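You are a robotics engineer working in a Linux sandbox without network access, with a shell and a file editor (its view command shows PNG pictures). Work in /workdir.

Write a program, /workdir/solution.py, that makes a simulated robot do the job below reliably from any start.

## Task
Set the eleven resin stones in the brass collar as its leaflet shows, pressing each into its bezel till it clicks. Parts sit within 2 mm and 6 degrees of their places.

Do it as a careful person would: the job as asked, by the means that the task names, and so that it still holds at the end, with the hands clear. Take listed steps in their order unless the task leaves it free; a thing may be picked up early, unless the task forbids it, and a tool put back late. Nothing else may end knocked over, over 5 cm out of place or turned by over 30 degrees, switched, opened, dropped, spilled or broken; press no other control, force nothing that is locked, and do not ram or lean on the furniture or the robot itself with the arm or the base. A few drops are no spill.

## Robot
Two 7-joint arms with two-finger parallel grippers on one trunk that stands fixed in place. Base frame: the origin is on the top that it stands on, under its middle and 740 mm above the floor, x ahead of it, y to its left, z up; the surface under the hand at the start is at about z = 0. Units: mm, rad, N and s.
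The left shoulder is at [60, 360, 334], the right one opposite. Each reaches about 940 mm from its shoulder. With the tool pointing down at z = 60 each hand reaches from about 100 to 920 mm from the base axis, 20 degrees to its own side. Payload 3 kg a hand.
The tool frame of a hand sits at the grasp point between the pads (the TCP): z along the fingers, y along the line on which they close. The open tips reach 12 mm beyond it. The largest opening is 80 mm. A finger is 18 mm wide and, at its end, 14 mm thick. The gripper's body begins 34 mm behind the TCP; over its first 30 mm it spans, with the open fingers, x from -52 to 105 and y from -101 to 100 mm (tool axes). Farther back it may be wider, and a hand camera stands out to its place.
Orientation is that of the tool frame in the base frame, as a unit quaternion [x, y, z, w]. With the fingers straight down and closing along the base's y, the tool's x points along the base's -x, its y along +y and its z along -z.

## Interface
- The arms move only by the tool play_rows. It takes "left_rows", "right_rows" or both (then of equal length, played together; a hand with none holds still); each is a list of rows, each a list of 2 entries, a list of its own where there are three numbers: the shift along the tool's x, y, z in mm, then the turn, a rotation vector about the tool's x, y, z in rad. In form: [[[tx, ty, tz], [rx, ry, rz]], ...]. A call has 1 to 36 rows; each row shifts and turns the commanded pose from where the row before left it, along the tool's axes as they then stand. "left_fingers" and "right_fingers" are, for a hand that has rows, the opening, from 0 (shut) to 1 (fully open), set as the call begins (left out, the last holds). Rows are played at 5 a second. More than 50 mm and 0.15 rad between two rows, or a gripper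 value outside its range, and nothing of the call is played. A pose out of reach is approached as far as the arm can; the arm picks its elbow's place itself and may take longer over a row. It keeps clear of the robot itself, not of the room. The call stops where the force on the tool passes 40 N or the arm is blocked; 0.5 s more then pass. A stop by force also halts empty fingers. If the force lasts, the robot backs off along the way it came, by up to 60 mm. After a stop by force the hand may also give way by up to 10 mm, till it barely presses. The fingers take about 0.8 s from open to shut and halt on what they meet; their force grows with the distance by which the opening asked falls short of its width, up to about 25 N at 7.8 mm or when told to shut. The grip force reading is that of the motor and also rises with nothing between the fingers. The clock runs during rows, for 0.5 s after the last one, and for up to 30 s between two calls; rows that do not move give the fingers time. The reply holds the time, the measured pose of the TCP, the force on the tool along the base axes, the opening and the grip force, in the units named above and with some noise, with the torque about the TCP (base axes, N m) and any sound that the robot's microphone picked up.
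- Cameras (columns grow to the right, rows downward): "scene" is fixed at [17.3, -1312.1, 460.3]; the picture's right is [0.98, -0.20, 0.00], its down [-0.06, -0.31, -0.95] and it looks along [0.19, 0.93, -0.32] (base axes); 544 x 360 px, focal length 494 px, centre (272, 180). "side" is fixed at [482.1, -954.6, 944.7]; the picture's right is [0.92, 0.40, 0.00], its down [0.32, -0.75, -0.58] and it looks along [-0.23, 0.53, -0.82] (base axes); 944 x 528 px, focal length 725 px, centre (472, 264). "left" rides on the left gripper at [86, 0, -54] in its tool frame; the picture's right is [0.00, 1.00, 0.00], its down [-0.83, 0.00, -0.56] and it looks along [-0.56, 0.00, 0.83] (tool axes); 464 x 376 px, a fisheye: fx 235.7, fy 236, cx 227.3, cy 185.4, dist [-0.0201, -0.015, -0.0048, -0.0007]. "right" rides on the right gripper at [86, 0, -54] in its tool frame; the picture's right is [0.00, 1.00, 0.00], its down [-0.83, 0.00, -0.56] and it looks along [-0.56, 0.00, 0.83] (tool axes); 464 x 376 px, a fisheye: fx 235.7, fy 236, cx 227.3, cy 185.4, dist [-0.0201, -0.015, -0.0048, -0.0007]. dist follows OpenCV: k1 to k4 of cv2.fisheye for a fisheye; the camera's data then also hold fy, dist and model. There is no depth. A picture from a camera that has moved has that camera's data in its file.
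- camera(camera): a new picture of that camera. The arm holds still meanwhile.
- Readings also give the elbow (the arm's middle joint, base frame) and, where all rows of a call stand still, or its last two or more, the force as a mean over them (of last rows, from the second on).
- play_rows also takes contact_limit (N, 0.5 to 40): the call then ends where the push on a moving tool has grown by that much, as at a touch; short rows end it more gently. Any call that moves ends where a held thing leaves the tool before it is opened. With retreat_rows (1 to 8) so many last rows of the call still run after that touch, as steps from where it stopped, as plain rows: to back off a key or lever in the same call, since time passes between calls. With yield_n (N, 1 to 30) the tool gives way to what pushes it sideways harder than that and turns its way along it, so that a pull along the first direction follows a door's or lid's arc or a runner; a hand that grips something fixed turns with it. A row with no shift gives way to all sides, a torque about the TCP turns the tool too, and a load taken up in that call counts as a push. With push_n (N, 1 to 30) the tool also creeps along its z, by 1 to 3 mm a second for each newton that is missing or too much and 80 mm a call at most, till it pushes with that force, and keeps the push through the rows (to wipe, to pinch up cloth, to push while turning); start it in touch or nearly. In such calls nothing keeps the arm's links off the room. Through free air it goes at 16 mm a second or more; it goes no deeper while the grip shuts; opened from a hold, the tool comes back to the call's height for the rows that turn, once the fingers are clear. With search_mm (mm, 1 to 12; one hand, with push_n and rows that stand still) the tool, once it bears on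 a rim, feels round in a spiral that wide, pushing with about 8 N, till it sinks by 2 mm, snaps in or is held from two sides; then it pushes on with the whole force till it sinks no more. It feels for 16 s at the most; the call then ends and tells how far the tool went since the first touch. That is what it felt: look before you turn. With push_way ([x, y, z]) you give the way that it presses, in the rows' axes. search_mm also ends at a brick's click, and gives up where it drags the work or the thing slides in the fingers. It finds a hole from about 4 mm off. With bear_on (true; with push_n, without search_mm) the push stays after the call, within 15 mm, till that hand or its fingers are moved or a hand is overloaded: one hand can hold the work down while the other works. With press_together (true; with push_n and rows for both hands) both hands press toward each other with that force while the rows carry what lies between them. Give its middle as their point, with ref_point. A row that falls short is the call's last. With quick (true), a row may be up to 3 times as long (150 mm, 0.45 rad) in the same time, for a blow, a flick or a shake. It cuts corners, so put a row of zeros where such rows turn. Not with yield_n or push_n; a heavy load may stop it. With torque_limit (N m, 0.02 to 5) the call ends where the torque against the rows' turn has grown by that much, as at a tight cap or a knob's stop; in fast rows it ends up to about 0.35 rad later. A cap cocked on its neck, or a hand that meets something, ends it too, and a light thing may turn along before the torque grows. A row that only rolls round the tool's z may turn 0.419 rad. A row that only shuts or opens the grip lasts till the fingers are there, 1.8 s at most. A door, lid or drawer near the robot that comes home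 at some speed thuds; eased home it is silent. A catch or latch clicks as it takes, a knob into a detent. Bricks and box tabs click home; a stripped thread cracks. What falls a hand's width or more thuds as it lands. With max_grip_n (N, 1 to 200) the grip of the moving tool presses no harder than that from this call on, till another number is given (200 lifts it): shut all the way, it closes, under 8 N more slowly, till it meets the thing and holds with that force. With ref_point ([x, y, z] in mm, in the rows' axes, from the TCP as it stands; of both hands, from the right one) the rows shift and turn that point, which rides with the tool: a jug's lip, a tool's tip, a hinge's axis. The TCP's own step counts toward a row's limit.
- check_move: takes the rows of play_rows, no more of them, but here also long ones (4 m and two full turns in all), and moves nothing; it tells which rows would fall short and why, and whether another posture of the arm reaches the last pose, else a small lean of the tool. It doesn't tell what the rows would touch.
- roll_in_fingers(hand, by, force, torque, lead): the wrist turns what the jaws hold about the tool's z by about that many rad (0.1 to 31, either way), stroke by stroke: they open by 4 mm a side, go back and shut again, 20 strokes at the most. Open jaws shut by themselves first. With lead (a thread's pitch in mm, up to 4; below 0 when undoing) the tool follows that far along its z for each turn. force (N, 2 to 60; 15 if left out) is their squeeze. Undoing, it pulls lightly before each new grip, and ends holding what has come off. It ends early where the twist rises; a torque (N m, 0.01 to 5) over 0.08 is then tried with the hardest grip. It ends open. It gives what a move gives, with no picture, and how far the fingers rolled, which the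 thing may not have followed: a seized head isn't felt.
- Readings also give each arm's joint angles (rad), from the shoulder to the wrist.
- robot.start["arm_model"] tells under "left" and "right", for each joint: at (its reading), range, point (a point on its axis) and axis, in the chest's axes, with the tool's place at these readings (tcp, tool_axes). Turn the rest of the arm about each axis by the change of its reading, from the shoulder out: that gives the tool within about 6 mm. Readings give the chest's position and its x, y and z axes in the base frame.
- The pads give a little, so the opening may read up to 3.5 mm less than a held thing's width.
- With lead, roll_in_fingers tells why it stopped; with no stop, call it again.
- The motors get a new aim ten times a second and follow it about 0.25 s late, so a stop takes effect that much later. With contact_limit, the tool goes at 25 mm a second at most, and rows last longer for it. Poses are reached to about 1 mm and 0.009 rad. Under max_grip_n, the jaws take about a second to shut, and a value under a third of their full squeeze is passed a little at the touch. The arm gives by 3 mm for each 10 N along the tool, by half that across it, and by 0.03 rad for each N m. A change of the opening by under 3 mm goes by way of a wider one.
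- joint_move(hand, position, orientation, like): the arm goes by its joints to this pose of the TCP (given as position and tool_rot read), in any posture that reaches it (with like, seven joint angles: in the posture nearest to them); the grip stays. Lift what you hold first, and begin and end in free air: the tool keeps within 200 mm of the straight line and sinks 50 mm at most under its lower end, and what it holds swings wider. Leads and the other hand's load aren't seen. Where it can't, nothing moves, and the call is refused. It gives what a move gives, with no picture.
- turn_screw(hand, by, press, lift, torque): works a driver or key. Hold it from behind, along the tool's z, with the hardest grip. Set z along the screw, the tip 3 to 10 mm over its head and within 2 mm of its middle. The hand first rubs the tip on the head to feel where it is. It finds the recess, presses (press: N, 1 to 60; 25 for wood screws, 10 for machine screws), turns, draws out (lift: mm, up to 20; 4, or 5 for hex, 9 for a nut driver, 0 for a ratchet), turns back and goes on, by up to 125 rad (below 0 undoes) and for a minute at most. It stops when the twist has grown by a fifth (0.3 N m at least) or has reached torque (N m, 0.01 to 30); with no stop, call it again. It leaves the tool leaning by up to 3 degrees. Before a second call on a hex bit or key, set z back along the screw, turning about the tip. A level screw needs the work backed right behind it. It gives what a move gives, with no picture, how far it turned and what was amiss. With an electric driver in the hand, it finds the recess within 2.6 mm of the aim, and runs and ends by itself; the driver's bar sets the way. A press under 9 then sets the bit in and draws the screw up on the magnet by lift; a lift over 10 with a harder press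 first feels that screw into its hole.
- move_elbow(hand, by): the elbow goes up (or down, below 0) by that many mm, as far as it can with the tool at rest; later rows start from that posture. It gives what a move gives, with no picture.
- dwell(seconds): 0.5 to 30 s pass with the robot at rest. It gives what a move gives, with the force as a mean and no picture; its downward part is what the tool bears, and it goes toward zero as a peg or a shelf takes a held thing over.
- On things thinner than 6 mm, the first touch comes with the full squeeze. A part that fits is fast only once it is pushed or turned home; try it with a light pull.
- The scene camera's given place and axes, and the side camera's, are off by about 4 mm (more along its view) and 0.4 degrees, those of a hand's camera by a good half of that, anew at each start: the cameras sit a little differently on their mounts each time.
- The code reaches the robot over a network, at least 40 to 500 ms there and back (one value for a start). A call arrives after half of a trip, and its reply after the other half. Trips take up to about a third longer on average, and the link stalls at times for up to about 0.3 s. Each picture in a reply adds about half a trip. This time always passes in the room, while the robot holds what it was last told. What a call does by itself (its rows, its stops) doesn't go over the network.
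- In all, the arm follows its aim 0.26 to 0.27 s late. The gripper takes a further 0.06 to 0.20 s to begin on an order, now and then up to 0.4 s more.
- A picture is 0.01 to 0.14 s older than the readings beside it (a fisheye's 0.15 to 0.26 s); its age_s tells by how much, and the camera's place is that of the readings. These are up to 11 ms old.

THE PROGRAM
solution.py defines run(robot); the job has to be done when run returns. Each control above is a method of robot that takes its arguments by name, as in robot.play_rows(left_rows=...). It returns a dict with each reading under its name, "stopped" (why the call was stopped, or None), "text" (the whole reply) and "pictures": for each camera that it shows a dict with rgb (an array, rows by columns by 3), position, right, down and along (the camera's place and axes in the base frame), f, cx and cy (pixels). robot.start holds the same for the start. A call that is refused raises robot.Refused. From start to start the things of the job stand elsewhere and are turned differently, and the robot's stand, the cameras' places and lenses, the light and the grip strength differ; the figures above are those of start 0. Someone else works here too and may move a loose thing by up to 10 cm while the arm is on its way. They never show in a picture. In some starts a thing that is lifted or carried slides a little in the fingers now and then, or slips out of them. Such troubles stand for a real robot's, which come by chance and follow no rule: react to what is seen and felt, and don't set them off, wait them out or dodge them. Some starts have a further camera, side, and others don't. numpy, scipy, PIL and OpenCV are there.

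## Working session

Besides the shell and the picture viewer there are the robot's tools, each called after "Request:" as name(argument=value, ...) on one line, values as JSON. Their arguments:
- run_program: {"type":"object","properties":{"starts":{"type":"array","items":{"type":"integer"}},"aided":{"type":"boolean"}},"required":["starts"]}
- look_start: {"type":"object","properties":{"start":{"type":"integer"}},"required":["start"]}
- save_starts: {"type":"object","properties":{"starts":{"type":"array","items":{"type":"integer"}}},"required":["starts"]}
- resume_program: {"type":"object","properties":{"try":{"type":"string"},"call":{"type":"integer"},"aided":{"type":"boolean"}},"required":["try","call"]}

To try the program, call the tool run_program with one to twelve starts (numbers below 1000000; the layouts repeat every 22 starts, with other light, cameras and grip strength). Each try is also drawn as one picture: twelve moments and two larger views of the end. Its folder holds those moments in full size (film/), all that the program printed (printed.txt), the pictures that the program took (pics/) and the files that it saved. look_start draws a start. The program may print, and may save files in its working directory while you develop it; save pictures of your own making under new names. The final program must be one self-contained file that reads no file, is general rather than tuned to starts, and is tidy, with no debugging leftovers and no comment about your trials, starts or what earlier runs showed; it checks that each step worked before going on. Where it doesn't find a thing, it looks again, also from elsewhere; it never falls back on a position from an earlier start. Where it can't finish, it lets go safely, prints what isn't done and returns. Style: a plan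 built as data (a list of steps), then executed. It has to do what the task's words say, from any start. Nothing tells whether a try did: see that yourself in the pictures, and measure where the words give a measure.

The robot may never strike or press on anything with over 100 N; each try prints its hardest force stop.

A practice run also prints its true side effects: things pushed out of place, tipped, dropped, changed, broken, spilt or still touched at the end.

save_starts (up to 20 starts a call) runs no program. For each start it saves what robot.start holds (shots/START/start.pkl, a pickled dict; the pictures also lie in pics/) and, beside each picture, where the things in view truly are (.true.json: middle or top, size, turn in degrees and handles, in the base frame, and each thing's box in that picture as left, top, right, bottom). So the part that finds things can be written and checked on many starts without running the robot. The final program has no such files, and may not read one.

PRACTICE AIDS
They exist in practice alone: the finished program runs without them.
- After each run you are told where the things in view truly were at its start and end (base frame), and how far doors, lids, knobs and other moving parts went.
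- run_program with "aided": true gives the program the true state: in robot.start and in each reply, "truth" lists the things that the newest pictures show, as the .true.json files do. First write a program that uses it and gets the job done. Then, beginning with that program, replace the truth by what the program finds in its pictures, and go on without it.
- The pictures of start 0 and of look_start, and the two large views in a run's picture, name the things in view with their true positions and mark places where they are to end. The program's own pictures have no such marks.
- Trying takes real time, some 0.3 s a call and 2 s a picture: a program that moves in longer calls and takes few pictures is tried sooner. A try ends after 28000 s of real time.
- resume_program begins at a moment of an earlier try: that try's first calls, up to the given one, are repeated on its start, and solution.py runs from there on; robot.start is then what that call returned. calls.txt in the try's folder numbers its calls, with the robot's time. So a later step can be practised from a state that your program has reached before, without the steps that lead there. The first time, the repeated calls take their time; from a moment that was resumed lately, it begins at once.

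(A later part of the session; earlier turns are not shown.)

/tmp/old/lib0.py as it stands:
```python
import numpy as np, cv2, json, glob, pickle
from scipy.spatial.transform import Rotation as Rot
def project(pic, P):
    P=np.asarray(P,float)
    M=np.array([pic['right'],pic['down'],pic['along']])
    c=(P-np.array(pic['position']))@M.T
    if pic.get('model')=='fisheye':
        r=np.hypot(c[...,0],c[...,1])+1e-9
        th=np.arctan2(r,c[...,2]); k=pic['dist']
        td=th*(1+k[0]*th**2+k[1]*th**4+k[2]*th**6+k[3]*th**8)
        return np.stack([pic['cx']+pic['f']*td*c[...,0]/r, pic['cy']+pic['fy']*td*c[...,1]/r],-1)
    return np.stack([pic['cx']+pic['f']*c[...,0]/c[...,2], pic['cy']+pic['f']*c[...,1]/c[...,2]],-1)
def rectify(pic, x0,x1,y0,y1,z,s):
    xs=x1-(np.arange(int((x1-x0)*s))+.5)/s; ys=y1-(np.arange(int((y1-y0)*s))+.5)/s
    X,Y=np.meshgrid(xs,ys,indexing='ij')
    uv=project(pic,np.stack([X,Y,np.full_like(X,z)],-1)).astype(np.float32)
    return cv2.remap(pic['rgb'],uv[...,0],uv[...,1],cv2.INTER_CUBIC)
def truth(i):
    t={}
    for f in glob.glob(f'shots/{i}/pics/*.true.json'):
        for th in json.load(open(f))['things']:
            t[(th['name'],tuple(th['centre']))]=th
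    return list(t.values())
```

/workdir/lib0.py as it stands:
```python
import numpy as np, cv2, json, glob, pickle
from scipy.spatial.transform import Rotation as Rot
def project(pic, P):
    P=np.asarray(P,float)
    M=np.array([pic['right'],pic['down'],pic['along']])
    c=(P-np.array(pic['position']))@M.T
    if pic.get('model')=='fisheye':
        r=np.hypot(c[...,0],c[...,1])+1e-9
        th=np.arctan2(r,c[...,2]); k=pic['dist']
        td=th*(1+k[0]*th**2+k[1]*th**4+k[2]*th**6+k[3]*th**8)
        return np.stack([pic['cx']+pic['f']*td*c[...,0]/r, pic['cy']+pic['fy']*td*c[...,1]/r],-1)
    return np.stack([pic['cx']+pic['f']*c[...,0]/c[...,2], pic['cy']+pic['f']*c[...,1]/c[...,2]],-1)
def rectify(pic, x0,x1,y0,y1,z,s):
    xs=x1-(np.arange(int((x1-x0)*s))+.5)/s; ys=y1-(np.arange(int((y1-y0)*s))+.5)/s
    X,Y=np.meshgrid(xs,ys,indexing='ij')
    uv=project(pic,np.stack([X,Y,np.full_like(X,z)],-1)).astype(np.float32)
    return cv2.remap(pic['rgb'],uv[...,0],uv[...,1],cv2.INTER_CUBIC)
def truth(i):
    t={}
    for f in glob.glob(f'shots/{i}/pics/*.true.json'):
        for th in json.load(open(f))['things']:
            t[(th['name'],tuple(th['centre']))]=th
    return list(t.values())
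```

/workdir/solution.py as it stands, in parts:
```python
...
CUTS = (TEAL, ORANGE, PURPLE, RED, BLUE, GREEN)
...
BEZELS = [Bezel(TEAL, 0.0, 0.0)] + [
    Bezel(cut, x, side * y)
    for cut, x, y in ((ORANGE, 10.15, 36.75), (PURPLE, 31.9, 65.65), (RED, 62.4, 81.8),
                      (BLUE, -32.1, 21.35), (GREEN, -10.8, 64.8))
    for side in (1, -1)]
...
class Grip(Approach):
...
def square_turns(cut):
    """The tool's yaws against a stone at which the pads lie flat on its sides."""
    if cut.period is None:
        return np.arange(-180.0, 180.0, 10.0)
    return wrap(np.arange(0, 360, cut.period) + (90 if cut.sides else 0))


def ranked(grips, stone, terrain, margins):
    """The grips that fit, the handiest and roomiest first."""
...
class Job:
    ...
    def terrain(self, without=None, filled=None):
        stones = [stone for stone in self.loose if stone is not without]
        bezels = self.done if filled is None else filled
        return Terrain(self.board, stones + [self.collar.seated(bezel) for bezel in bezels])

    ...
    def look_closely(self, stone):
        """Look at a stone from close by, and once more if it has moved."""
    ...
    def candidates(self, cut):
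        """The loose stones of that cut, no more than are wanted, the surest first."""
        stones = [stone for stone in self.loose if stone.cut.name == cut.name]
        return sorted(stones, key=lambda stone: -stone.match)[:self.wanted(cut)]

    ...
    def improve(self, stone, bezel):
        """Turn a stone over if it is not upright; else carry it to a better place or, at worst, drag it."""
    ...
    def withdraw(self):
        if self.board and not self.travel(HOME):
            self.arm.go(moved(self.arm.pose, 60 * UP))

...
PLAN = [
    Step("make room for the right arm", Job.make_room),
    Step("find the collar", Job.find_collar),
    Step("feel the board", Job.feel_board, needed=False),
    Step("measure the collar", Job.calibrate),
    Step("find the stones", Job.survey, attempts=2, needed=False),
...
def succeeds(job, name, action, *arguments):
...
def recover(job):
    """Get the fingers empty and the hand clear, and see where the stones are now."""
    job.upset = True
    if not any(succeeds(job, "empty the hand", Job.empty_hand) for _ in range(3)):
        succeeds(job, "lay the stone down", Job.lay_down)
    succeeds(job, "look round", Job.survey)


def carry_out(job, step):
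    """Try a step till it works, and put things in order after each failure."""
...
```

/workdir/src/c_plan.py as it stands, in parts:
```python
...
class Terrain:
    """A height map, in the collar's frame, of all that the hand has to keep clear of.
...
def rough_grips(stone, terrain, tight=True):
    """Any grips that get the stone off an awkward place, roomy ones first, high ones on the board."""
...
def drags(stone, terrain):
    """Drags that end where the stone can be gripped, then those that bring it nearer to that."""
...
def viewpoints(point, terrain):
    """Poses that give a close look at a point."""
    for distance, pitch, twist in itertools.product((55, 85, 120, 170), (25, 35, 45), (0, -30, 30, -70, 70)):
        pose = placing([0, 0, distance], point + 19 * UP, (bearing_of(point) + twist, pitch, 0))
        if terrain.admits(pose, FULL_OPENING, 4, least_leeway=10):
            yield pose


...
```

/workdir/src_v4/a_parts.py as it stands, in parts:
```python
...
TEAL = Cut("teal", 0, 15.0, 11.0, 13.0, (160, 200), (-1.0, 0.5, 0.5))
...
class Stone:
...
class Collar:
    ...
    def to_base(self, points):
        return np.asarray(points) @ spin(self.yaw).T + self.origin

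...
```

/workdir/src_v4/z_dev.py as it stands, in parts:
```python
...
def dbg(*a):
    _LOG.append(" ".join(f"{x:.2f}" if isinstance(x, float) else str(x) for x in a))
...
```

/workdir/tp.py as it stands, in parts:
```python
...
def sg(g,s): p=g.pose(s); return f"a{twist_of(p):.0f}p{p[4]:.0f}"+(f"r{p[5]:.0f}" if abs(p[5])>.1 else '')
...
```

```bash
cd /workdir; cat src/b_vision.py
```

```text
# Looking ------------------------------------------------------------------------------------

class Shot:
    """A picture of the hand camera, with its colours balanced on the white body of the hand."""

    def __init__(self, picture, pose, opening, mount):
        self.data = picture
        left, _, right = np.linalg.svd(np.array([picture[k] for k in ("right", "down", "along")]).T)
        self.given_axes = left @ right
        self.remount(mount)
        rgb = picture["rgb"].astype(np.float32)
        rows, columns = rgb.shape[:2]
        white = np.median(rgb[-20:, columns // 3:-columns // 3].reshape(-1, 3), axis=0) + 1
        self.rgb = rgb * np.clip(white.mean() / white, 0.9, 1.1).astype(np.float32)
        self.light = 255 * (self.rgb / 255) ** 2.2
        smooth = cv2.GaussianBlur(self.rgb, (0, 0), 0.7)
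        self.hue = wrap(cv2.cvtColor(smooth, cv2.COLOR_RGB2HSV)[..., 0] - 150) + 150
        self.saturation = np.ptp(smooth, axis=2) / (smooth.max(axis=2) + 8)
        self.shares = smooth / (smooth.sum(axis=2, keepdims=True) + 15)
        self.free = self.unhidden(pose, opening)

    def remount(self, mount):
        """Correct the camera's place by a shift and a rotation vector in its own axes."""
        self.origin = np.array(self.data["position"]) + self.given_axes @ mount[:3]
        self.axes = self.given_axes @ Rotation.from_rotvec(mount[3:], degrees=True).as_matrix()

    def bent(self, angle):
        return angle * np.polyval(np.r_[self.data["dist"][::-1], 1], angle ** 2)

    def project(self, points):
        local = (points - self.origin) @ self.axes
        radius = np.hypot(local[..., 0], local[..., 1]) + 1e-9
        scale = self.bent(np.minimum(np.arctan2(radius, local[..., 2]), 1.4)) / radius
        data = self.data
        return local[..., :2] * scale[..., None] * [data["f"], data["fy"]] + [data["cx"], data["cy"]]

    def locate(self, pixel, z):
        """The point at height z that shows at this pixel."""
        data = self.data
        offset = (pixel - [data["cx"], data["cy"]]) / [data["f"], data["fy"]]
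        radius, angles = np.hypot(*offset) + 1e-9, np.linspace(0, 1.4, 400)
        angle = np.interp(radius, self.bent(angles), angles)
        ray = self.axes @ np.r_[offset / radius * np.sin(angle), np.cos(angle)]
        return self.origin + ray * (z - self.origin[2]) / min(ray[2], -0.05)

    def unhidden(self, pose, opening):
        """Mask of the pixels that show the room, not the hand or the lens's black border."""
        mask = np.zeros(self.hue.shape, np.uint8)
        cv2.circle(mask, (int(self.data["cx"]), int(self.data["cy"])), int(0.97 * self.data["f"]), 1, -1)
        for part in (*fingers(opening), shell((-31, -101, -60), (31, 101, -34), 20)):
            pixels = self.project(part @ axes_of(pose).T + pose[:3])
            cv2.fillConvexPoly(mask, cv2.convexHull(pixels.astype(np.int32)), 0)
        return cv2.erode(mask, np.ones((9, 9), np.uint8), borderValue=0)

    def shows(self, pixels):
        return self.sample(self.free, pixels, order=0) > 0

    def faces(self, stone, obliquity=0.8):
        """Whether the picture shows all of the stone, and steeply enough to be trusted."""
        x, y, z = self.origin - stone.foot
        return np.hypot(x, y) < obliquity * z and self.shows(self.project(stone.corners())).mean() > 0.8

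    def covers(self, stone, pixel, slack=3):
        """Whether the stone shows within slack of that pixel."""
        hull = cv2.convexHull(self.project(stone.corners()).astype(np.float32))
        return cv2.pointPolygonTest(hull, pixel.tolist(), True) > -slack

    @staticmethod
    def sample(image, pixels, order=1):
        return map_coordinates(image, [pixels[..., 1], pixels[..., 0]], order=order)

    def profiles(self, image, pixels, normals, reach):
        """The image's values along lines through the pixels, and the distances along them."""
        steps = np.arange(-reach, reach + 0.1, 0.25)
        return self.sample(image, pixels[:, None] + steps[:, None] * normals[:, None]), steps


def half_level(profiles):
    """Where each profile falls from its first level to its last, in pixels from its middle."""
    first, last = profiles[:, :3].mean(axis=1), profiles[:, -3:].mean(axis=1)
    share = np.clip((profiles - last[:, None]) / (first - last + 1e-6)[:, None], 0, 1)
    return (share.sum(axis=1) - profiles.shape[1] / 2) * 0.25, first, last


def spot_collar(shot):
    """A rough place of the collar from the shape of its brass plate, or None."""
    cell, half = 3.0, 42
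    cells = np.arange(-170, 171) * cell
    x, y = np.meshgrid(cells + shot.origin[0], cells + shot.origin[1], indexing="ij")
    pixels = shot.project(np.dstack([x, y, np.full_like(x, PLATE_TOP)]))
    hue, saturation = shot.sample(shot.hue, pixels, 0), shot.sample(shot.saturation, pixels)
    brass = (hue > 38) & (hue < 62) & (saturation > 0.42)
    bright = shot.sample(shot.rgb[..., 0], pixels)
    dark = (saturation < 0.25) & (bright < 100) & shot.shows(pixels)
    evidence = (brass * 1.0 - dark).astype(np.float32)
    u, v = np.meshgrid(*[np.arange(-half, half + 1) * cell] * 2, indexing="ij")
    best = (0.45, None)
    for yaw in range(-180, 180, 4):
        own = np.dstack([u, v, 0 * u]) @ spin(yaw) + [OUTER_EDGE[0], 0, 0]
        plate = on_plate(own[..., 0], own[..., 1])
        ground = in_ellipse(own[..., 0], own[..., 1], OUTER_EDGE, 14) & ~plate
        pattern = (plate / plate.sum() - ground / ground.sum()).astype(np.float32) / 2
        scores = cv2.matchTemplate(evidence, pattern, cv2.TM_CCORR)
        i, j = np.unravel_index(scores.argmax(), scores.shape)
        if scores[i, j] > best[0]:
            middle = np.array([x[i + half, 0], y[0, j + half], 0])
            best = (scores[i, j], Collar(middle - OUTER_EDGE[0] * heading(yaw), yaw))
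    return best[1]


def trace_collar(shot, collar, reach):
    """Find the collar's lines within reach (pixels) of where they should be.

    Returns the points of the collar that were seen, their pixels and the lines' normals there.
    """
    found = []
    for lines in (RIM_LINES, PLATE_LINES):
        own, outward = lines
        points = collar.to_base(own)
        pixels = shot.project(points)
        along = shot.project(collar.to_base(own + 0.1 * np.cross(UP, outward))) - pixels
        normals = unit(along[:, ::-1] * [-1, 1])
        if lines is RIM_LINES:
            values, steps = shot.profiles(1 - shot.saturation, pixels, normals, reach + 2)
            base = np.maximum(values[:, :3].mean(axis=1), values[:, -3:].mean(axis=1))
            rise = values.max(axis=1) - base
            weights = np.clip(values - (base + 0.35 * rise)[:, None], 0, None)
            offsets = weights @ steps / (weights.sum(axis=1) + 1e-9)
            good = (base < 0.65) & (rise > 0.1)
        else:
            offsets, brass, board = half_level(shot.profiles(shot.rgb[..., 0], pixels, normals, reach + 2)[0])
            side_hidden = ((shot.origin - points) * (outward @ spin(collar.yaw).T)).sum(axis=1) < 10
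            good = (brass > 1.5 * board) & side_hidden
        good &= shot.shows(pixels)
        found.append((own[good], (pixels + offsets[:, None] * normals)[good], normals[good]))
    return [np.vstack(part) for part in zip(*found)]


def fit_collar(shots, collar, reaches, mount=None):
    """Refine the collar's place and, if one is given, the camera's mount.

    Returns both, and the number of traced points in each picture that agree with the fit.
    """
    def apply(change):
        if mount is not None:
            for shot in shots:
                shot.remount(mount + change[3:])
        return collar.shifted(*change[:3])

    def misses(change):
        trial = apply(change)
        parts = [((shot.project(trial.to_base(own)) - pixels) * normals).sum(axis=1)
                 for shot, (own, pixels, normals) in zip(shots, traces)]
        return np.concatenate(parts + [0.1 * change])

    change = np.zeros(3 if mount is None else 9)
    for reach in reaches:
        traces = [trace_collar(shot, apply(change), reach) for shot in shots]
        change = least_squares(misses, change, loss="soft_l1", f_scale=0.3).x
    agreeing = (np.abs(misses(change)[:-len(change)]) < 0.7).sum() / len(shots)
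    return apply(change), None if mount is None else mount + change[3:], agreeing


def silhouette(pixels, count=48):
    """Points spread round the hull of the pixels, as weights of them, and their normals."""
    hull = cv2.convexHull(pixels.astype(np.float32), returnPoints=False).ravel()
    sides = pixels[np.roll(hull, -1)] - pixels[hull]
    ends = np.r_[0, np.cumsum(np.linalg.norm(sides, axis=1))]
    place = np.interp((np.arange(count) + 0.5) / count * ends[-1], ends, np.arange(len(ends)))
    side, weights = place.astype(int), np.zeros((count, len(pixels)))
    weights[np.arange(count), hull[side]] = 1 - place % 1
    weights[np.arange(count), np.roll(hull, -1)[side]] += place % 1
    return weights, unit(sides[side, ::-1] * [1, -1])


def fit_stone(shot, stone, reaches=(3, 2, 2), slide=None):
    """Refine a stone's place and turn on its outline in the picture; its height is kept.

    A stone between the pads can only move along slide, and only its two free ends count.
    """
    corners = stone.cut.crown if slide is None else stone.cut.corners
    mix = np.array(stone.cut.tint, np.float32)
    tint, tinge = shot.light @ mix, shot.rgb @ mix / (shot.rgb.sum(axis=2) + 15)

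    def changed(change):
        if slide is not None:
            return Stone(stone.cut, stone.foot + change[0] * slide, stone.yaw)
        return Stone(stone.cut, stone.foot + [*change[:2], 0], stone.yaw + change[2])

    def pixels_at(change):
        trial = changed(change)
        return shot.project(corners @ spin(trial.yaw).T + trial.foot)

    def misses(change):
        gaps = ((weights @ pixels_at(change) - edges) * normals).sum(axis=1) + change[3]
        return np.r_[gaps[sharp], change * [0.01, 0.01, 0.02, 0.1]]

    change = np.zeros(4)
    for reach in reaches:
        weights, normals = silhouette(pixels_at(change))
        if slide is not None:
            weights, normals = (part[np.abs(normals[:, 1]) > 0.75] for part in (weights, normals))
        expected = weights @ pixels_at(change) + change[3] * normals
        values, steps = shot.profiles(tint, expected, normals, reach + 3)
        shares, _ = shot.profiles(tinge, expected, normals, reach + 3)
        fall = -gaussian_filter1d(shares, 3, axis=1, order=1)[:, 12:-12]
        steepest = fall.argmax(axis=1) + 12
        window = np.take_along_axis(values, steepest[:, None] + np.arange(-11, 12), axis=1)
        edges = expected + (steps[steepest] + half_level(window)[0])[:, None] * normals
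        sharp = fall.max(axis=1) > 0.004
        change = least_squares(misses, change, loss="cauchy", f_scale=0.4).x
    return replace(changed(change), match=(np.abs(misses(change)[:-4]) < 0.8).sum() / len(sharp))


def patches(shot, cut):
    """The hulls of the picture's patches of that stone's colour, at a weak and a strong level."""
    tinge = (shot.shares @ cut.tint) * (shot.hue > cut.hues[0]) * (shot.hue < cut.hues[1])
    for level in (0.08, 0.125):
        mask = (tinge > level).astype(np.uint8)
        for operation in (cv2.MORPH_CLOSE, cv2.MORPH_OPEN):
            mask = cv2.morphologyEx(mask, operation, np.ones((3, 3), np.uint8))
        contours, _ = cv2.findContours(mask, cv2.RETR_EXTERNAL, cv2.CHAIN_APPROX_NONE)
        yield from (cv2.convexHull(c)[:, 0].astype(np.float32) for c in contours if cv2.contourArea(c) > 15)


def stone_from_patch(shot, cut, hull, floor):
    """The stone, lying at that height, that would give this patch; None if the size is wrong."""
    moments = cv2.moments(hull)
    middle = np.array([moments["m10"], moments["m01"]]) / moments["m00"]
    foot = shot.locate(middle, floor + 0.62 * cut.height) - 0.62 * cut.height * UP
    ways = heading(np.arange(0, 360, 10))[:, :2].T
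    guesses = [Stone(cut, foot, yaw) for yaw in np.arange(0, cut.period or 1, 7.5)]

    def unlikeness(stone):
        excess = (shot.project(stone.crown()) @ ways).max(axis=0) - (hull @ ways).max(axis=0)
        return np.std(excess + np.roll(excess, 18))

    guess = min(guesses, key=unlikeness)
    area = cv2.contourArea(cv2.convexHull(shot.project(guess.crown()).astype(np.float32)))
    if not 0.45 < moments["m00"] / area < 1.8:
        return None
    turns = (0, 180) if cut.lie == ON_SIDE else (0,)
    fits = [fit_stone(shot, replace(guess, yaw=guess.yaw + turn)) for turn in turns]
    return max(fits, key=lambda stone: stone.match)


def relief(shot, stone):
    """The contrast of facets and highlights on a stone's top, in per cent; its underside has none."""
    cut, grey = stone.cut, shot.rgb.mean(axis=2)
    rings = np.vstack([scale * cut.rim(0)[0] for scale in np.linspace(0.1, 0.6 if cut.sides else 0.72, 12)])
    pixels = shot.project(at_height(rings, cut.thickness) @ spin(stone.yaw).T + stone.foot)
    bends = shot.sample(gaussian_laplace(grey, 1.1), pixels)
    glints = np.clip(np.median(bends) - bends, 0, None)
    return 100 * np.sqrt(np.mean(glints ** 2)) / (shot.sample(grey, pixels).mean() + 10)


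def likeliest_stone(shot, cut, hull, floor):
    """The stone that gives this patch: lying flat, unless it clearly fits better on its side."""
    stone = stone_from_patch(shot, cut, hull, floor)
    match = stone.match if stone else 0.0
    toppled = stone_from_patch(shot, cut.lying(ON_SIDE), hull, floor) if match < 0.85 else None
    if toppled and toppled.match > max(0.6, match + 0.12):
        return toppled
    return stone if match > 0.4 else None


def way_up(shot, stone):
    """The same stone, but upside down if a close picture from above shows its plain underside."""
    close = shot.faces(stone, obliquity=0.45) and length(shot.origin - stone.foot) < 175
    clear = close and stone.cut.lie == UPRIGHT and stone.match > 0.7
    if clear and relief(shot, stone) < stone.cut.least_relief:
        return fit_stone(shot, replace(stone, cut=stone.cut.lying(UPSIDE_DOWN)))
    return stone


def find_stones(shot, collar, known=()):
    """The stones on and round the board that this picture shows, other than the known ones."""
    def place(pixel, floor):
        return collar.to_own(shot.locate(pixel, collar.origin[2] + floor + 6))[:2]

    stones = []
    for cut in CUTS:
        for hull in patches(shot, cut):
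            middle = hull.mean(axis=0)
            settled = [*known, *(stone for stone in stones if stone.match > 0.85)]
            if any(stone.cut.name == cut.name and shot.covers(stone, middle) for stone in settled):
                continue
            floor = ground_height(*place(middle, 0.0))
            if floor:
                floor = max(ground_height(*place(middle, PLATE_TOP)), BOARD_TOP)
            x, y = place(middle, floor)
            if -280 < x < LEAFLET_FOOT + 50 and abs(y) < BENCH_HALF_WIDTH + 5:
                stone = likeliest_stone(shot, cut, hull, collar.origin[2] + floor)
                stones += [stone] if stone else []
    stones.sort(key=lambda stone: -stone.match)
    return [stone for k, stone in enumerate(stones) if not stone.among(stones[:k], 12)]
```

```bash
cd /workdir; cat src/d_arm.py; cat t10.py t11.py t12.py; ps aux | grep t11 | head
```

```text
# The arm ------------------------------------------------------------------------------------

REST = [[0.0, 0.0, 0.0], [0.0, 0.0, 0.0]]
MOST_ROWS = 36


def rows_along(poses):
    back = axes_of(poses[:-1]).transpose(0, 2, 1)
    shifts = back @ np.diff(poses[:, :3], axis=0)[..., None]
    turns = Rotation.from_matrix(back @ axes_of(poses[1:])).as_rotvec()
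    return np.stack([shifts[..., 0], turns], axis=1).tolist()


class Arm:
    """The right arm. Every move is reckoned from the pose that was last measured."""

    def __init__(self, robot):
        self.robot, self.reading = robot, dict(robot.start)
        self.mount = np.zeros(6)
        self.sounds = []            # of stones that click in ("snap") or come free ("pop")

    @property
    def pose(self):
        return pose_of(self.reading["right_position"], self.reading["right_tool_rot"])

    @property
    def gap(self):
        return self.reading["right_finger_gap"]

    @property
    def swivel(self):
        """The turn of the upper arm about itself, in rad; zero with the elbow on top."""
        return self.reading["right_joint angles"][2]

    def note(self, reply):
        """Keep a reply's readings; returns why the call was stopped, if it was."""
        self.reading.update(reply)
        self.sounds += re.findall("snap|pop", str(reply.get("heard")))
        return reply.get("stopped")

    def play(self, rows, opening=None, **options):
        if opening is not None:
            options["right_fingers"] = float(np.clip(opening / FULL_OPENING, 0, 1))
        for first in range(0, len(rows), MOST_ROWS):
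            stop = self.note(self.robot.play_rows(right_rows=rows[first:first + MOST_ROWS], **options))
            if stop:
                return stop
        return None

    def reaches(self, *poses):
        rows = rows_along(chain([self.pose, *poses], 45))
        coarse = rows if len(rows) <= MOST_ROWS else rows_along(np.array([self.pose, *poses]))
        self.note(self.robot.check_move(right_rows=coarse))
        return "fall short" not in self.reading["text"]

    def go(self, *poses, step=35.0, opening=None):
        """Move through free air."""
        stop = self.play(rows_along(chain([self.pose, *poses], step)) + [REST], opening)
        miss = length(self.pose[:3] - poses[-1][:3])
        if stop or miss > 10:
            raise Setback(stop or f"the arm stopped {miss:.0f} mm short")
        if length(self.reading["right_wrist_force"]) > 10:
            raise Setback("the hand has met something")

    def go_by_joints(self, pose, like):
        position, orientation = pose[:3].tolist(), Rotation.from_matrix(axes_of(pose)).as_quat().tolist()
        self.note(self.robot.joint_move(hand="right", position=position, orientation=orientation, like=like))
        if length(self.pose[:3] - pose[:3]) > 10:
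            raise Setback("the arm did not get to its usual posture")

    def move_elbow(self, by):
        self.note(self.robot.move_elbow(hand="right", by=by))

    def settle(self, pose, tolerance=0.8):
        """Work off the small error that friction leaves."""
        for _ in range(4):
            miss = pose - self.pose
            if np.abs(miss[:3]).max() < tolerance and np.abs(wrap(miss[3:])).max() < 2 * tolerance:
                return
            self.go(pose)

    def feel(self, pose, limit=4.0, step=0.8):
        """Creep towards a pose; True if the hand touched something on the way."""
        return bool(self.play(rows_along(line(self.pose, pose, step)) + [REST], contact_limit=limit))

    def push(self, force, rows=(REST,) * 4, **options):
        """Bear straight down through the rows."""
        way = -UP @ axes_of(self.pose)
        return self.play(list(rows), push_n=force, push_way=way.tolist(), **options)

    def slide(self, shift, force):
        """Move slowly sideways while bearing down, for as long as the hand keeps its height."""
        self.push(force)
        for pose in line(self.pose, moved(self.pose, shift), 11)[1:]:
            rows = rows_along(line(self.pose, np.r_[pose[:2], self.pose[2], pose[3:]], 1.3))
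            if self.push(force, rows) or self.pose[2] < pose[2] - 2:
                return

    def weight(self):
        """What the hand bears, in N."""
        self.note(self.robot.dwell(seconds=3))
        return -self.reading["right_mean force"][2]

    def set_fingers(self, opening):
        self.play([REST] * 4, opening)

    def shot(self):
        self.play([REST])
        self.note(self.robot.camera(camera="right"))
        return Shot(self.reading["pictures"]["right"], self.pose, self.gap, self.mount)

    def park_left(self, *points):
        pose = pose_of(self.reading["left_position"], self.reading["left_tool_rot"])
        for point in points:
            count = int(length(point - pose[:3]) / 40) + 1
            shift = (point - pose[:3]) @ axes_of(pose) / count
            self.note(self.robot.play_rows(left_rows=[[shift.tolist(), REST[1]]] * count))
            pose[:3] = point
from tp import *
c=Collar(np.array([301,float(sys.argv[1]),0.]),0)
for y in (-315,-290,-260,-200,-160,160,200,240,280,305,320):
    out=[]
    for x in (-200,-120,0,100,130,150,165,175,185,200,215,230):
        s=Stone(BLUE if x%2 else TEAL,c.to_base([x,y,0]),50.); T=Terrain(c,[s],s); g=next(rough_grips(s,T),None)
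        out.append(f"{x}:"+(sg(g,s) if g else '-'))
    print(y,' '.join(out),flush=True)
from tp import *
import sys
part=int(sys.argv[1]); rng=np.random.default_rng(part); out=[]
for i in range(part,22,2):
    c,S=layout(i); L=([t for t in truth(i) if t['name']=='collar leaflet']+[dict(centre=c.to_base([295,0,133]),yaw=-90)])[0]
    for s in S:
        for k in range(3):
            for _ in range(50):
                p=s.foot+rng.uniform(60,100)*heading(rng.uniform(0,360)); x,y,_=c.to_own(p); r=s.cut.a+3
                q=(p-np.array(L['centre']))@spin(L['yaw']+90)
                if on_board(x,y,r) or (abs(x-133)<14+r and abs(y)<148+r) or y<-310 or length(p[:2]-[66,-354])<76+r or length(p[:2])<60 or (q[0]>-96-r and abs(q[1])<210+r) or any(length(o.foot-p)<30 for o in S if o is not s): continue
                if y>330-r and (12-r<x<116+r or -105-r<x<-27+r) or p[0]<10: continue
                break
            m=replace(s,foot=p); T=Terrain(c,[m]+[o for o in S if o is not s],m)
            if abs(y)>343 or x>LEAFLET_FOOT+50: res='unseen'
            elif any(rough_grips(m,T)): res='grip'
            else:
                try: d=next(drags(m,T),None)
                except Exception as e: d=None
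                res='none' if d is None else 'drag' if any(rough_grips(replace(m,foot=p+d.shift),T,tight=False)) else 'drag?'
            out.append((res,i,s.cut.name,round(x),round(y),round(length(p[:2]-[66,-354]))))
pickle.dump(out,open(f'v/mv{part}.pkl','wb'))
import pickle,collections
O=sum((pickle.load(open(f'v/mv{k}.pkl','rb')) for k in '01'),[])
print(len(O),collections.Counter(o[0] for o in O))
for r in ('unseen','none','drag?'): print(r,' '.join(f"{o[2][:2]}({o[3]},{o[4]}{',r%d'%o[5] if o[5]<125 else ''})" for o in sorted(O,key=lambda o:o[3]) if o[0]==r))
agent    12489  0.0  0.0   4320  2664 ?        S    05:38   0:00 grep t11
```

```bash
cd /workdir; for i in $(seq 1 55); do [ -f /tmp/bash_jobs.1000/a5ac856e6ad7/rc ] && break; sleep 10; done; cat /tmp/bash_jobs.1000/a5ac856e6ad7/stdout | tail; cat tp.py
```

```text
726 Counter({'grip': 556, 'drag': 158, 'none': 12})
unseen 
none pu(-242,146) re(-187,-40,r90) pu(-171,321) bl(-162,-16,r90) re(-149,-179,r87) pu(-130,331) pu(-12,331) gr(-12,336) gr(-10,338) re(178,297) re(189,299) re(203,298)
drag? 
import pickle,glob,time,sys,collections
from lib0 import truth
exec(open('src/a_parts.py').read()+open('src/b_vision.py').read()+open('src/c_plan.py').read())
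np.set_printoptions(suppress=True,linewidth=200)
def layout(i):
    S={}
    for t in truth(i):
        if t['name'].endswith('stone'):
            cut=[c for c in CUTS if c.name in t['name']][0]
            S[tuple(t['centre'])]=Stone(cut,np.r_[t['centre'][:2],0],t['yaw']+(90 if cut.name in('teal','purple','green') else 0))
    return Collar(np.array([301,-190 if i in(3,4,18,19,20) else -390,0.]),0),list(S.values())
def sg(g,s): p=g.pose(s); return f"a{twist_of(p):.0f}p{p[4]:.0f}"+(f"r{p[5]:.0f}" if abs(p[5])>.1 else '')
if __name__=='__main__':
  for i in ([int(a) for a in sys.argv[1:]] or range(22)):
    c,S=layout(i); out=[]; t0=time.time(); hub=np.array([330,c.origin[1],100,0,25,0.])
    for s in sorted(S,key=lambda s:CUTS.index(s.cut)):
        k=[n for n,b in enumerate(BEZELS) if b.cut is s.cut][-1]; tgt=c.seated(BEZELS[k]); txt=''; others=[q for q in S if q is not s]
        TF=Terrain(c,others+[c.seated(q) for q in BEZELS[:k]]); T=Terrain(c,others); name=f"{s.cut.name[:2]}({s.foot[0]:.0f},{s.foot[1]:.0f})"
        for hop in range(5):
            g=next(direct_grips(s,tgt,TF,(4,2)),None)
            if g:
                if not next(TF.routes(g.descent(s,c)[0],hub,30,g.load(s)),None): txt+=' NOROUTE-direct'
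                break
            if next(viewpoints(s.foot,T),None) is None: txt+=' NOVIEW'
            g=next(rough_grips(s,T),None)
            if g:
                n=next((p for p in resting_places(s.cut,g,tgt.foot,T) if any(direct_grips(p,tgt,TF,(4,)))),None); txt+=' grip '+sg(g,s)
                if n is None: txt+=' NOSPOT'; break
                if not next(T.routes(g.descent(s,c)[0],g.descent(n,c)[0],30,g.load(s)),None): txt+=' NOROUTE'
            else:
                g=next(drags(s,T),None)
                if g is None: txt+=' NONE'; break
                n=replace(s,foot=s.foot+g.shift); txt+=f" drag {sg(g,s)} lw{leeway(g.pose(s)[None],80)[0]:.0f} {g.shift[:2].round().astype(int)}"
                if not next(T.routes(hub,g.descent(s,c)[0],80,None),None): txt+=' NOROUTE'
            s=n; S=others+[s]
        else: txt+=' UNSOLVED'
        if txt: out.append(name+txt)
    print(i,'%.0fs'%(time.time()-t0),' | '.join(out),flush=True)
```

```bash
cd /workdir; ls runs | tail -30; d=$(ls -d runs/057*445*); ls $d; cat $d/printed.txt | head -40; wc -l $d/calls.txt; cat > t13.py <<'E'
from tp import *
c=Collar(np.array([301,-390,0.]),0)
for yaw in (52,52+90):
    s=Stone(TEAL,c.to_base([197,-260,0]),yaw); T=Terrain(c,[s],s)
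    g=next(rough_grips(s,T),None); print(g, g and sg(g,s))
    print('views',len(list(viewpoints(s.foot,Terrain(c,[s])))))
    d=next(drags(s,T),None); print(d, d and sg(d,s))
E
OMP_NUM_THREADS=1 python t13.py
```

```text
053_start418
053_start419
053_start420
053_start421
054_start410
055_start410
056_start422
056_start423
056_start424
056_start425
056_start426
056_start427
056_start428
056_start429
056_start430
056_start431
056_start432
056_start433
057_start434
057_start435
057_start436
057_start437
057_start438
057_start439
057_start440
057_start441
057_start442
057_start443
057_start444
057_start445
calls.txt
film
film.png
pics
printed.txt
solution.py
lay out the green stones: stopped in row 29 (right hand): the held thing left the tool; the commanded pose is now the measured one
set the middle teal stone: the teal stone lies out of the hand's reach
set the middle teal stone: the teal stone lies out of the hand's reach
set the middle teal stone: the teal stone lies out of the hand's reach
set the middle teal stone: the teal stone lies out of the hand's reach
set the middle teal stone: the teal stone lies out of the hand's reach
set the middle teal stone: the teal stone lies out of the hand's reach
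set the middle teal stone: the teal stone lies out of the hand's reach
Not done: set the middle teal stone; set the left orange stone; set the right orange stone; set the left purple stone; set the right purple stone; set the left red stone; set the right red stone; set the left blue stone; set the right blue stone; set the left green stone; set the right green stone; check the collar
284 runs/057_start445/calls.txt
None None
views 3
Drag(offset=array([ -40.82066687,   30.72771627,   27.64282276, -123.50856091,   25.        ,    0.        ]), shift=array([-45.254834,  45.254834,   0.      ]), height=np.float64(12.963564955187943), lean=1.0) a-90p25
None None
views 3
Drag(offset=array([ -40.82066687,   30.72771627,   27.64282276, -123.50856091,   25.        ,    0.        ]), shift=array([-45.254834,  45.254834,   0.      ]), height=np.float64(12.963564955187943), lean=1.0) a-90p25
```

```bash
cd /workdir; cut -c1-150 runs/057_start445/calls.txt | tail -8; ./build.sh; cat build.sh; cat src/z_dev.py
```

```text
277 519.0 s play_rows
278 519.3 s camera
279 520.6 s check_move
280 523.1 s play_rows
281 524.2 s play_rows
282 524.5 s camera
283 525.8 s check_move
284 528.1 s play_rows
1775 solution.py
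#!/bin/bash
cd /workdir
if [ "$1" = final ]; then cat src/[a-e]_*.py | grep -v '#DBG' > solution.py; else cat src/[a-e]_*.py src/z_dev.py > solution.py; fi
python -c "import solution" && wc -l solution.py


# ---- development harness
import pickle as _pickle, re as _re, time as _time, traceback as _tb
_LOG = []; _PICS = []; _TRUTH = {}
np.set_printoptions(suppress=True, linewidth=200, precision=1)
def dbg(*a):
    _LOG.append(" ".join(f"{x:.2f}" if isinstance(x, float) else str(x) for x in a))
def dbg_stone(tag, s):
    T = [t for t in _TRUTH.get("now") or [] if t["name"].endswith("stone") and s.cut.name in t["name"]]
    if T:
        t = min(T, key=lambda t: length(np.array(t["centre"]) - s.foot))
        dy = wrap(s.yaw - t["yaw"] - (90 if s.cut.name in ("teal", "purple", "green") else 0), s.cut.period) if s.cut.period else 0.0
        dbg(tag, s.cut.name, s.foot, "minus truth", s.foot - t["centre"] + [0, 0, 6], float(dy), s.match, *(["lie", s.cut.lie, "tilt", t["tilt"]] if s.cut.lie or t["tilt"] > 4 else []))
    else: dbg(tag, s.cut.name, s.foot, float(s.yaw), s.match)
class _Proxy:
    def __init__(s, robot):
        s.r = robot; s.start = robot.start; s.Refused = robot.Refused; s.n = 0; s.last = dict(robot.start)
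    def __getattr__(s, name):
        def call(**kw):
            s.n += 1
            try: r = getattr(s.r, name)(**kw)
            except s.r.Refused as e:
                _LOG.append(f"  #{s.n} {name} REFUSED {e}"); raise
            k = {a.replace("right_", ""): (len(v) if a.endswith("rows") else round(v, 2) if isinstance(v, float) else v) for a, v in kw.items() if a not in ("push_way", "position", "orientation", "like", "hand")}
            t = " ".join(f"{a}={v}" for a, v in k.items())
            if name == "camera":
                p = dict(r["pictures"][kw["camera"]]); p.update(tcp=s.last["right_position"], quat=s.last["right_tool_rot"], gap=s.last["right_finger_gap"], truth=r.get("truth"), call=s.n)
                _PICS.append(p); _LOG.append(f"  #{s.n} picture {len(_PICS) - 1}"); _TRUTH["now"] = r.get("truth")
            elif name == "check_move":
                if "fall short" in r["text"]: _LOG.append(f"  #{s.n} check {r['text'][:200]}")
            else:
                s.last.update(r)
                extra = [l[:300] for l in r["text"].split("\n") if not _re.match(r"(left_|right_|chest|clock|right joints|left joints|stops so far|hardest press)", l)]
                _LOG.append(f"  #{s.n} {t} t{r['clock']:.0f} {pose_of(r['right_position'], r['right_tool_rot'])} F{np.array(r.get('right_mean force', r['right_wrist_force']))} g{r['right_finger_gap']} q3 {r['right_joint angles'][2]:.1f} Q{np.array(r['right_joint angles'])} {' | '.join(extra)}")
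            return r
        return call
_run = run
def run(robot):
    t0 = _time.time()
    try: _run(_Proxy(robot))
    except Exception:
        _LOG.append(_tb.format_exc()); print(_tb.format_exc()[-600:])
    finally:
        _LOG.append(f"real time {_time.time() - t0:.0f}")
        open("log.txt", "w").write("\n".join(_LOG) + "\n"); _pickle.dump(_PICS, open("pics.pkl", "wb"))
```

View /workdir/runs/057_start445/film.png

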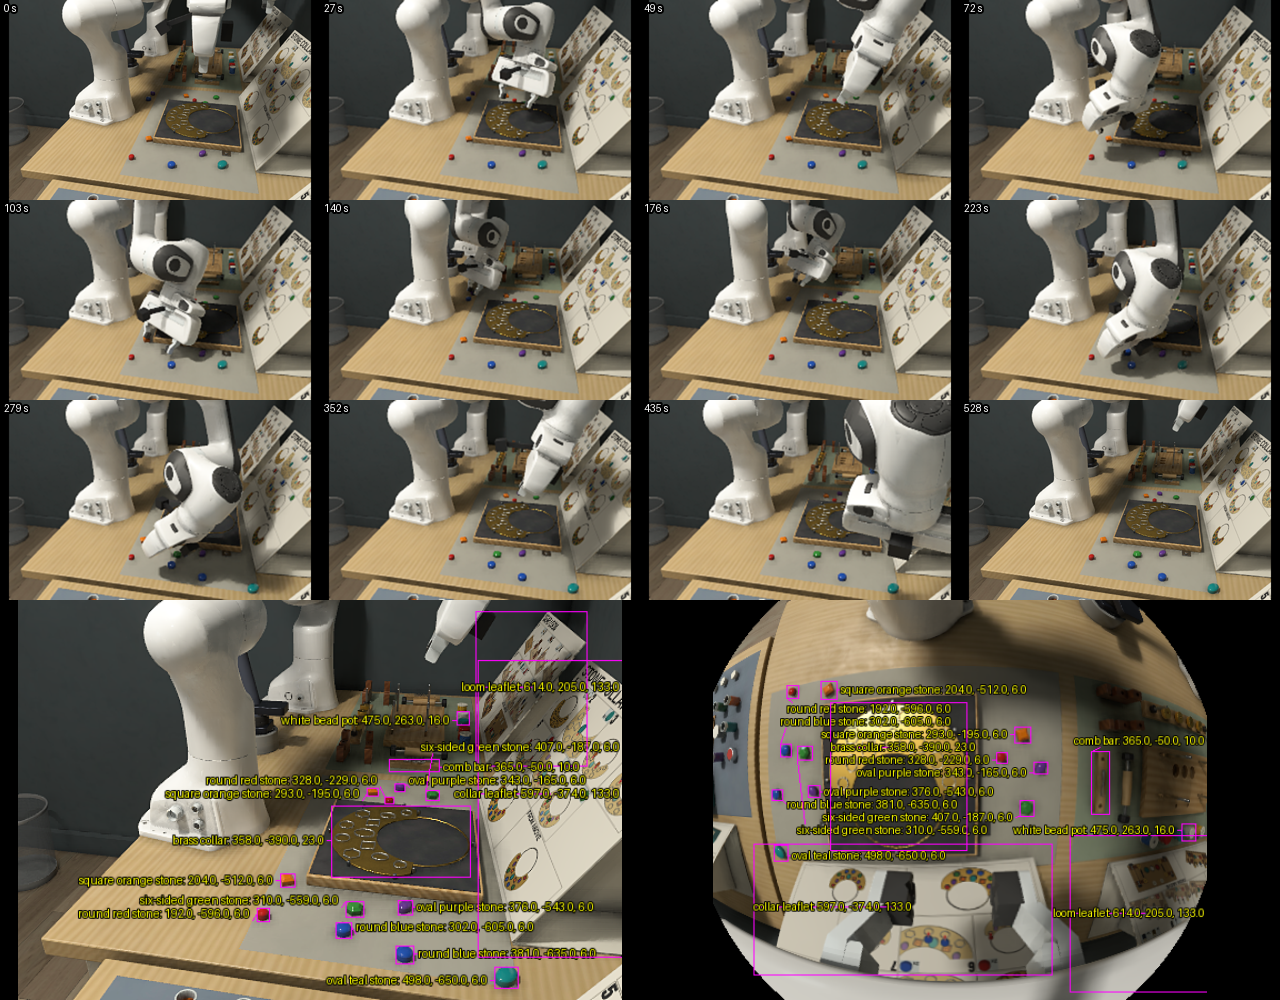

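Request:
resume_program(try="057_start445", call=284, aided=true)

```text
start 445: the program ran to its end; ended at 1306 s after 461 calls; force stops 0; side effects: none; picture: runs/058_start445/film.png
truly, at the start (base frame, mm): oval teal stone middle [429.0, -580.0, 6.0], turned -32.0 degrees; square orange stone middle [293.0, -195.0, 6.0], turned -72.0 degrees; square orange stone middle [218.0, -504.0, 6.0], turned -154.0 degrees; oval purple stone middle [376.0, -543.0, 6.0], turned -37.0 degrees; oval purple stone middle [161.0, -197.0, 6.0], turned -129.0 degrees; round red stone middle [192.0, -596.0, 6.0], turned -106.0 degrees; round red stone middle [328.0, -229.0, 6.0], turned -98.0 degrees; round blue stone middle [156.0, -248.0, 6.0], turned -98.0 degrees; round blue stone middle [302.0, -605.0, 6.0], turned -117.0 degrees; six-sided green stone middle [407.0, -187.0, 6.0], turned -53.0 degrees; six-sided green stone middle [368.0, -246.0, 6.0], turned -26.0 degrees; brass collar middle [358.0, -390.0, 23.0], turned -90.0 degrees; collar leaflet middle [597.0, -374.0, 133.0], turned -87.0 degrees; clasp tin middle [290.0, -785.0, 9.0], turned -90.0 degrees; teal bead vial middle [230.0, -785.0, 23.0], turned -90.0 degrees; comb bar middle [365.0, -50.0, 10.0], turned -90.0 degrees
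truly, at the end (base frame, mm): oval teal stone middle [301.0, -389.0, 30.0], turned 90.0 degrees; square orange stone middle [311.0, -352.0, 29.0], turned -91.0 degrees; square orange stone middle [311.0, -426.0, 29.0], turned 90.0 degrees; oval purple stone middle [333.0, -455.0, 30.0], turned -91.0 degrees; oval purple stone middle [333.0, -323.0, 30.0], turned -91.0 degrees; round red stone middle [363.0, -471.0, 30.0], turned -86.0 degrees; round red stone middle [364.0, -307.0, 30.0], turned -137.0 degrees; round blue stone middle [269.0, -410.0, 30.0], turned -166.0 degrees; round blue stone middle [269.0, -367.0, 30.0], turned -73.0 degrees; six-sided green stone middle [291.0, -324.0, 29.0], turned -91.0 degrees; six-sided green stone middle [290.0, -454.0, 29.0], turned 29.0 degrees; brass collar middle [358.0, -389.0, 23.0], turned -90.0 degrees; collar leaflet middle [597.0, -374.0, 133.0], turned -87.0 degrees; loom leaflet middle [614.0, 205.0, 133.0], turned -90.0 degrees; comb bar middle [365.0, -50.0, 10.0], turned -90.0 degrees; white bead pot middle [475.0, 263.0, 16.0], turned -90.0 degrees
All eleven stones are set.
```

```bash
cd /workdir; grep -n "lay out the teal" -A46 runs/058_start445/log.txt | cut -c1-190 | sed 's/ Q\[[^]]*\]//' ; grep -c SETBACK runs/058_start445/log.txt
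cat > exp9.py <<'E'

def _neg(pitch):
    def rough(stone, terrain, tight=True):
        turns = np.arange(-180.0, 180.0, 90.0) if stone.cut.oval else square_turns(stone.cut)
        yield from ranked([Grip(t, pitch, lean, 4.0, 3.0) for t in turns for lean in (1.0, 0.0)], stone, terrain, (4,))
    return rough
def run(robot):
    global rough_grips
    job = Job(robot)
    for step in PLAN[:5]: carry_out(job, step)
    job.done = []
    for k, cut in enumerate(CUTS):
        rough_grips = _neg((-20, -10)[k % 2])
        bezel = [b for b in BEZELS if b.cut is cut][0]
        for stone in sorted(job.candidates(cut), key=lambda s: -s.foot[0]):
            if any(rough_grips(stone, job.terrain(stone))):
                dbg("===== NEG", cut.name, stone.foot)
                def act(job):
                    s = job.improve(job.look_closely(stone), bezel); dbg("ENDED", s.foot)
                if not succeeds(job, "neg", act): recover(job)
                break
    job.withdraw()
E
cat src/[a-e]_*.py exp9.py src/z_dev.py > solution.py
```

```text
48:===== lay out the teal stones 0
49-===== lay out the orange stones 0
50-===== lay out the purple stones 0
51-===== lay out the red stones 0
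52-===== lay out the blue stones 0
53-  #47 rows=16 fingers=0.36 t592 [ 314.6 -621.    65.7  -46.    25.    -0.3] F[ 0.2 -0.5 -0.1] g28.8 q3 -0.4 
54-  #48 rows=1 t594 [ 314.7 -620.9   65.8  -46.1   24.9   -0.3] F[ 0.3 -0.3  0. ] g28.8 q3 -0.4 
55-  #49 picture 9
56-saw ['bl[ 302.7 -605. ]-1/1.00', 're[ 192.8 -595.4]-3/0.85', 'pu[ 376.2 -543.6]41/0.77'] of 11
57-look blue [ 302.7 -605.     1.4] minus truth [ 0.7 -0.   1.4] 0.00 1.00
58-WAY Grip(turn=np.float64(-50.0), pitch=25, lean=1.0, play=4.0, height=3.0, lowest=0.0, least_margin=2)
59-  #50 rows=3 t596 [ 307.2 -608.7   33.4  -46.    25.    -0.3] F[-0.6  0.6  0.2] g28.8 q3 -0.4 
60-  #51 rows=9 contact_limit=5 t599 [ 302.5 -605.2   20.2  -46.3   25.     0.1] F[ 0.7  0.4 -0.5] g28.8 q3 -0.3 
61-  #52 rows=2 t601 [ 301.4 -604.5   19.2  -46.3   25.     0.1] F[ 0.7  0.4 -0.4] g28.8 q3 -0.3 
62-  #53 rows=4 fingers=0.0 t603 [ 301.5 -604.5   19.2  -46.3   25.     0.1] F[-0.  -0.1  0.1] g18.9 q3 -0.3 
63-  #54 rows=3 t604 [ 309.  -611.7   39.7  -46.3   25.     0.1] F[-0.1  0.4 -0.2] g18.9 q3 -0.4 
64-  #56 rows=6 t607 [ 289.1 -560.1   38.6  -41.2   25.    -0. ] F[ 0.4  0.  -1.3] g18.9 q3 -0.3 
65-  #57 rows=1 t608 [ 289.1 -560.2   38.6  -41.2   25.    -0. ] F[-0.1 -0.1 -0.4] g18.9 q3 -0.3 
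66-  #58 picture 10
67-saw ['or[ 204.8 -511.9]26/1.00', 're[ 194.5 -593.4]-17/0.77'] of 10
68-  #59 rows=2 t611 [ 285.2 -556.5   28.8  -41.2   25.    -0. ] F[ 0.3 -0.1 -0.8] g18.9 q3 -0.3 
69-  #60 rows=14 contact_limit=3 t615 [ 281.3 -553.3   19.5  -41.2   25.    -0. ] F[ 0.  -1.1 -0.1] g18.9 q3 -0.3 stopped in row 14 (right hand): the fo
70-  #61 rows=4 fingers=0.36 t617 [ 281.3 -553.3   19.4  -41.2   25.    -0. ] F[ 0.  -0.   0.1] g29.0 q3 -0.3 
71-  #62 rows=6 t619 [ 297.4 -567.5   66.3  -41.2   25.    -0. ] F[ 1.  -0.1 -0.2] g29.0 q3 -0.4 
72-  #64 rows=4 t621 [ 300.3 -570.6   70.1  -41.2   25.    -0. ] F[ 0.4 -0.2 -0.1] g29.0 q3 -0.4 
73-  #65 rows=1 t623 [ 300.3 -570.6   70.1  -41.2   25.    -0. ] F[0.2 0.2 0.2] g29.0 q3 -0.4 
74-  #66 picture 11
75-saw ['bl[ 282.7 -553.7]-1/1.00', 'or[ 204.9 -512. ]26/0.98', 're[ 192.7 -595.9]-2/0.85'] of 11
76-look blue [ 282.7 -553.7    1.4] minus truth [0.7 0.3 1.4] 0.00 1.00
77-===== lay out the green stones 0
78-  #68 rows=14 t629 [ 420.3 -239.3   70.2   18.6   25.     0.2] F[0.1 0.8 0. ] g29.0 q3 0.1 
79-  #69 rows=1 t630 [ 420.2 -239.3   70.1   18.6   25.     0.2] F[-0.1  0.1 -0. ] g29.0 q3 0.1 
80-  #70 picture 12
81-saw ['re[ 328.3 -229. ]4/1.00', 'gr[ 399.1 -246.6]1/1.00', 'pu[ 343.9 -165.9]131/0.85', 'or[ 293.9 -196. ]16/0.83', 'gr[ 407.4 -187.4]35/0.77'] of 11
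82-look green [ 399.1 -246.6    1.4] minus truth [1.1 0.4 1.4] 0.37 1.00
83-  #71 rows=4 fingers=1.0 t641 [ 420.2 -239.3   70.1   18.6   25.     0.2] F[-0.  -0.1 -0.1] g79.6 q3 0.1 
84-  #73 rows=5 fingers=1.0 t643 [ 412.4 -193.5   67.2    8.4   30.    -0.1] F[-0.1  0.5 -0.1] g79.6 q3 0.2 
85-  #74 rows=1 t644 [ 412.4 -193.6   67.3    8.4   30.    -0.1] F[0.1 0.2 0.1] g79.6 q3 0.2 
86-  #75 picture 13
87-saw ['pu[ 343.8 -164.5]143/0.98', 're[ 328.5 -229.3]5/0.98', 'gr[ 408.3 -186.5]37/0.98', 'gr[ 399.3 -247. ]1/0.98', 'or[ 293.6 -194.9]18/0.92'] of 11
88-look green [ 399.3 -247.     1.4] minus truth [1.3 0.  1.4] -0.06 0.98
89-WAY Drag(offset=array([-9.3, 50.2, 26.9,  8.5, 30. ,  0. ]), shift=array([ 8. , 13.9,  0. ]), height=np.float64(12.0), lean=1.0)
90-  #76 rows=4 t647 [ 396.3 -196.    39.2    8.4   30.    -0.1] F[0.1 0.  0.2] g79.6 q3 0.2 
91-  #77 rows=10 contact_limit=3 t650 [ 390.1 -196.7   32.     8.4   30.    -0.1] F[-0.4  0.2  0.1] g79.6 q3 0.2 
92-  #78 rows=21 contact_limit=2 t653 [ 389.9 -196.6   27.1    8.7   30.     0.2] F[ 0.9 -0.8  0.6] g79.6 q3 0.2 stopped in row 11 (right hand): the force on t
93-  #79 rows=4 push_n=6.0 t654 [ 390.1 -196.5   26.6    8.5   30.    -0.2] F[-1.2 -0.3  4.7] g79.5 q3 0.2 
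94-  #80 rows=7 push_n=6.0 t657 [ 394.3 -189.9   26.6    8.5   29.9   -0.3] F[-1.  -2.4  6.1] g79.9 q3 0.2 
0
```

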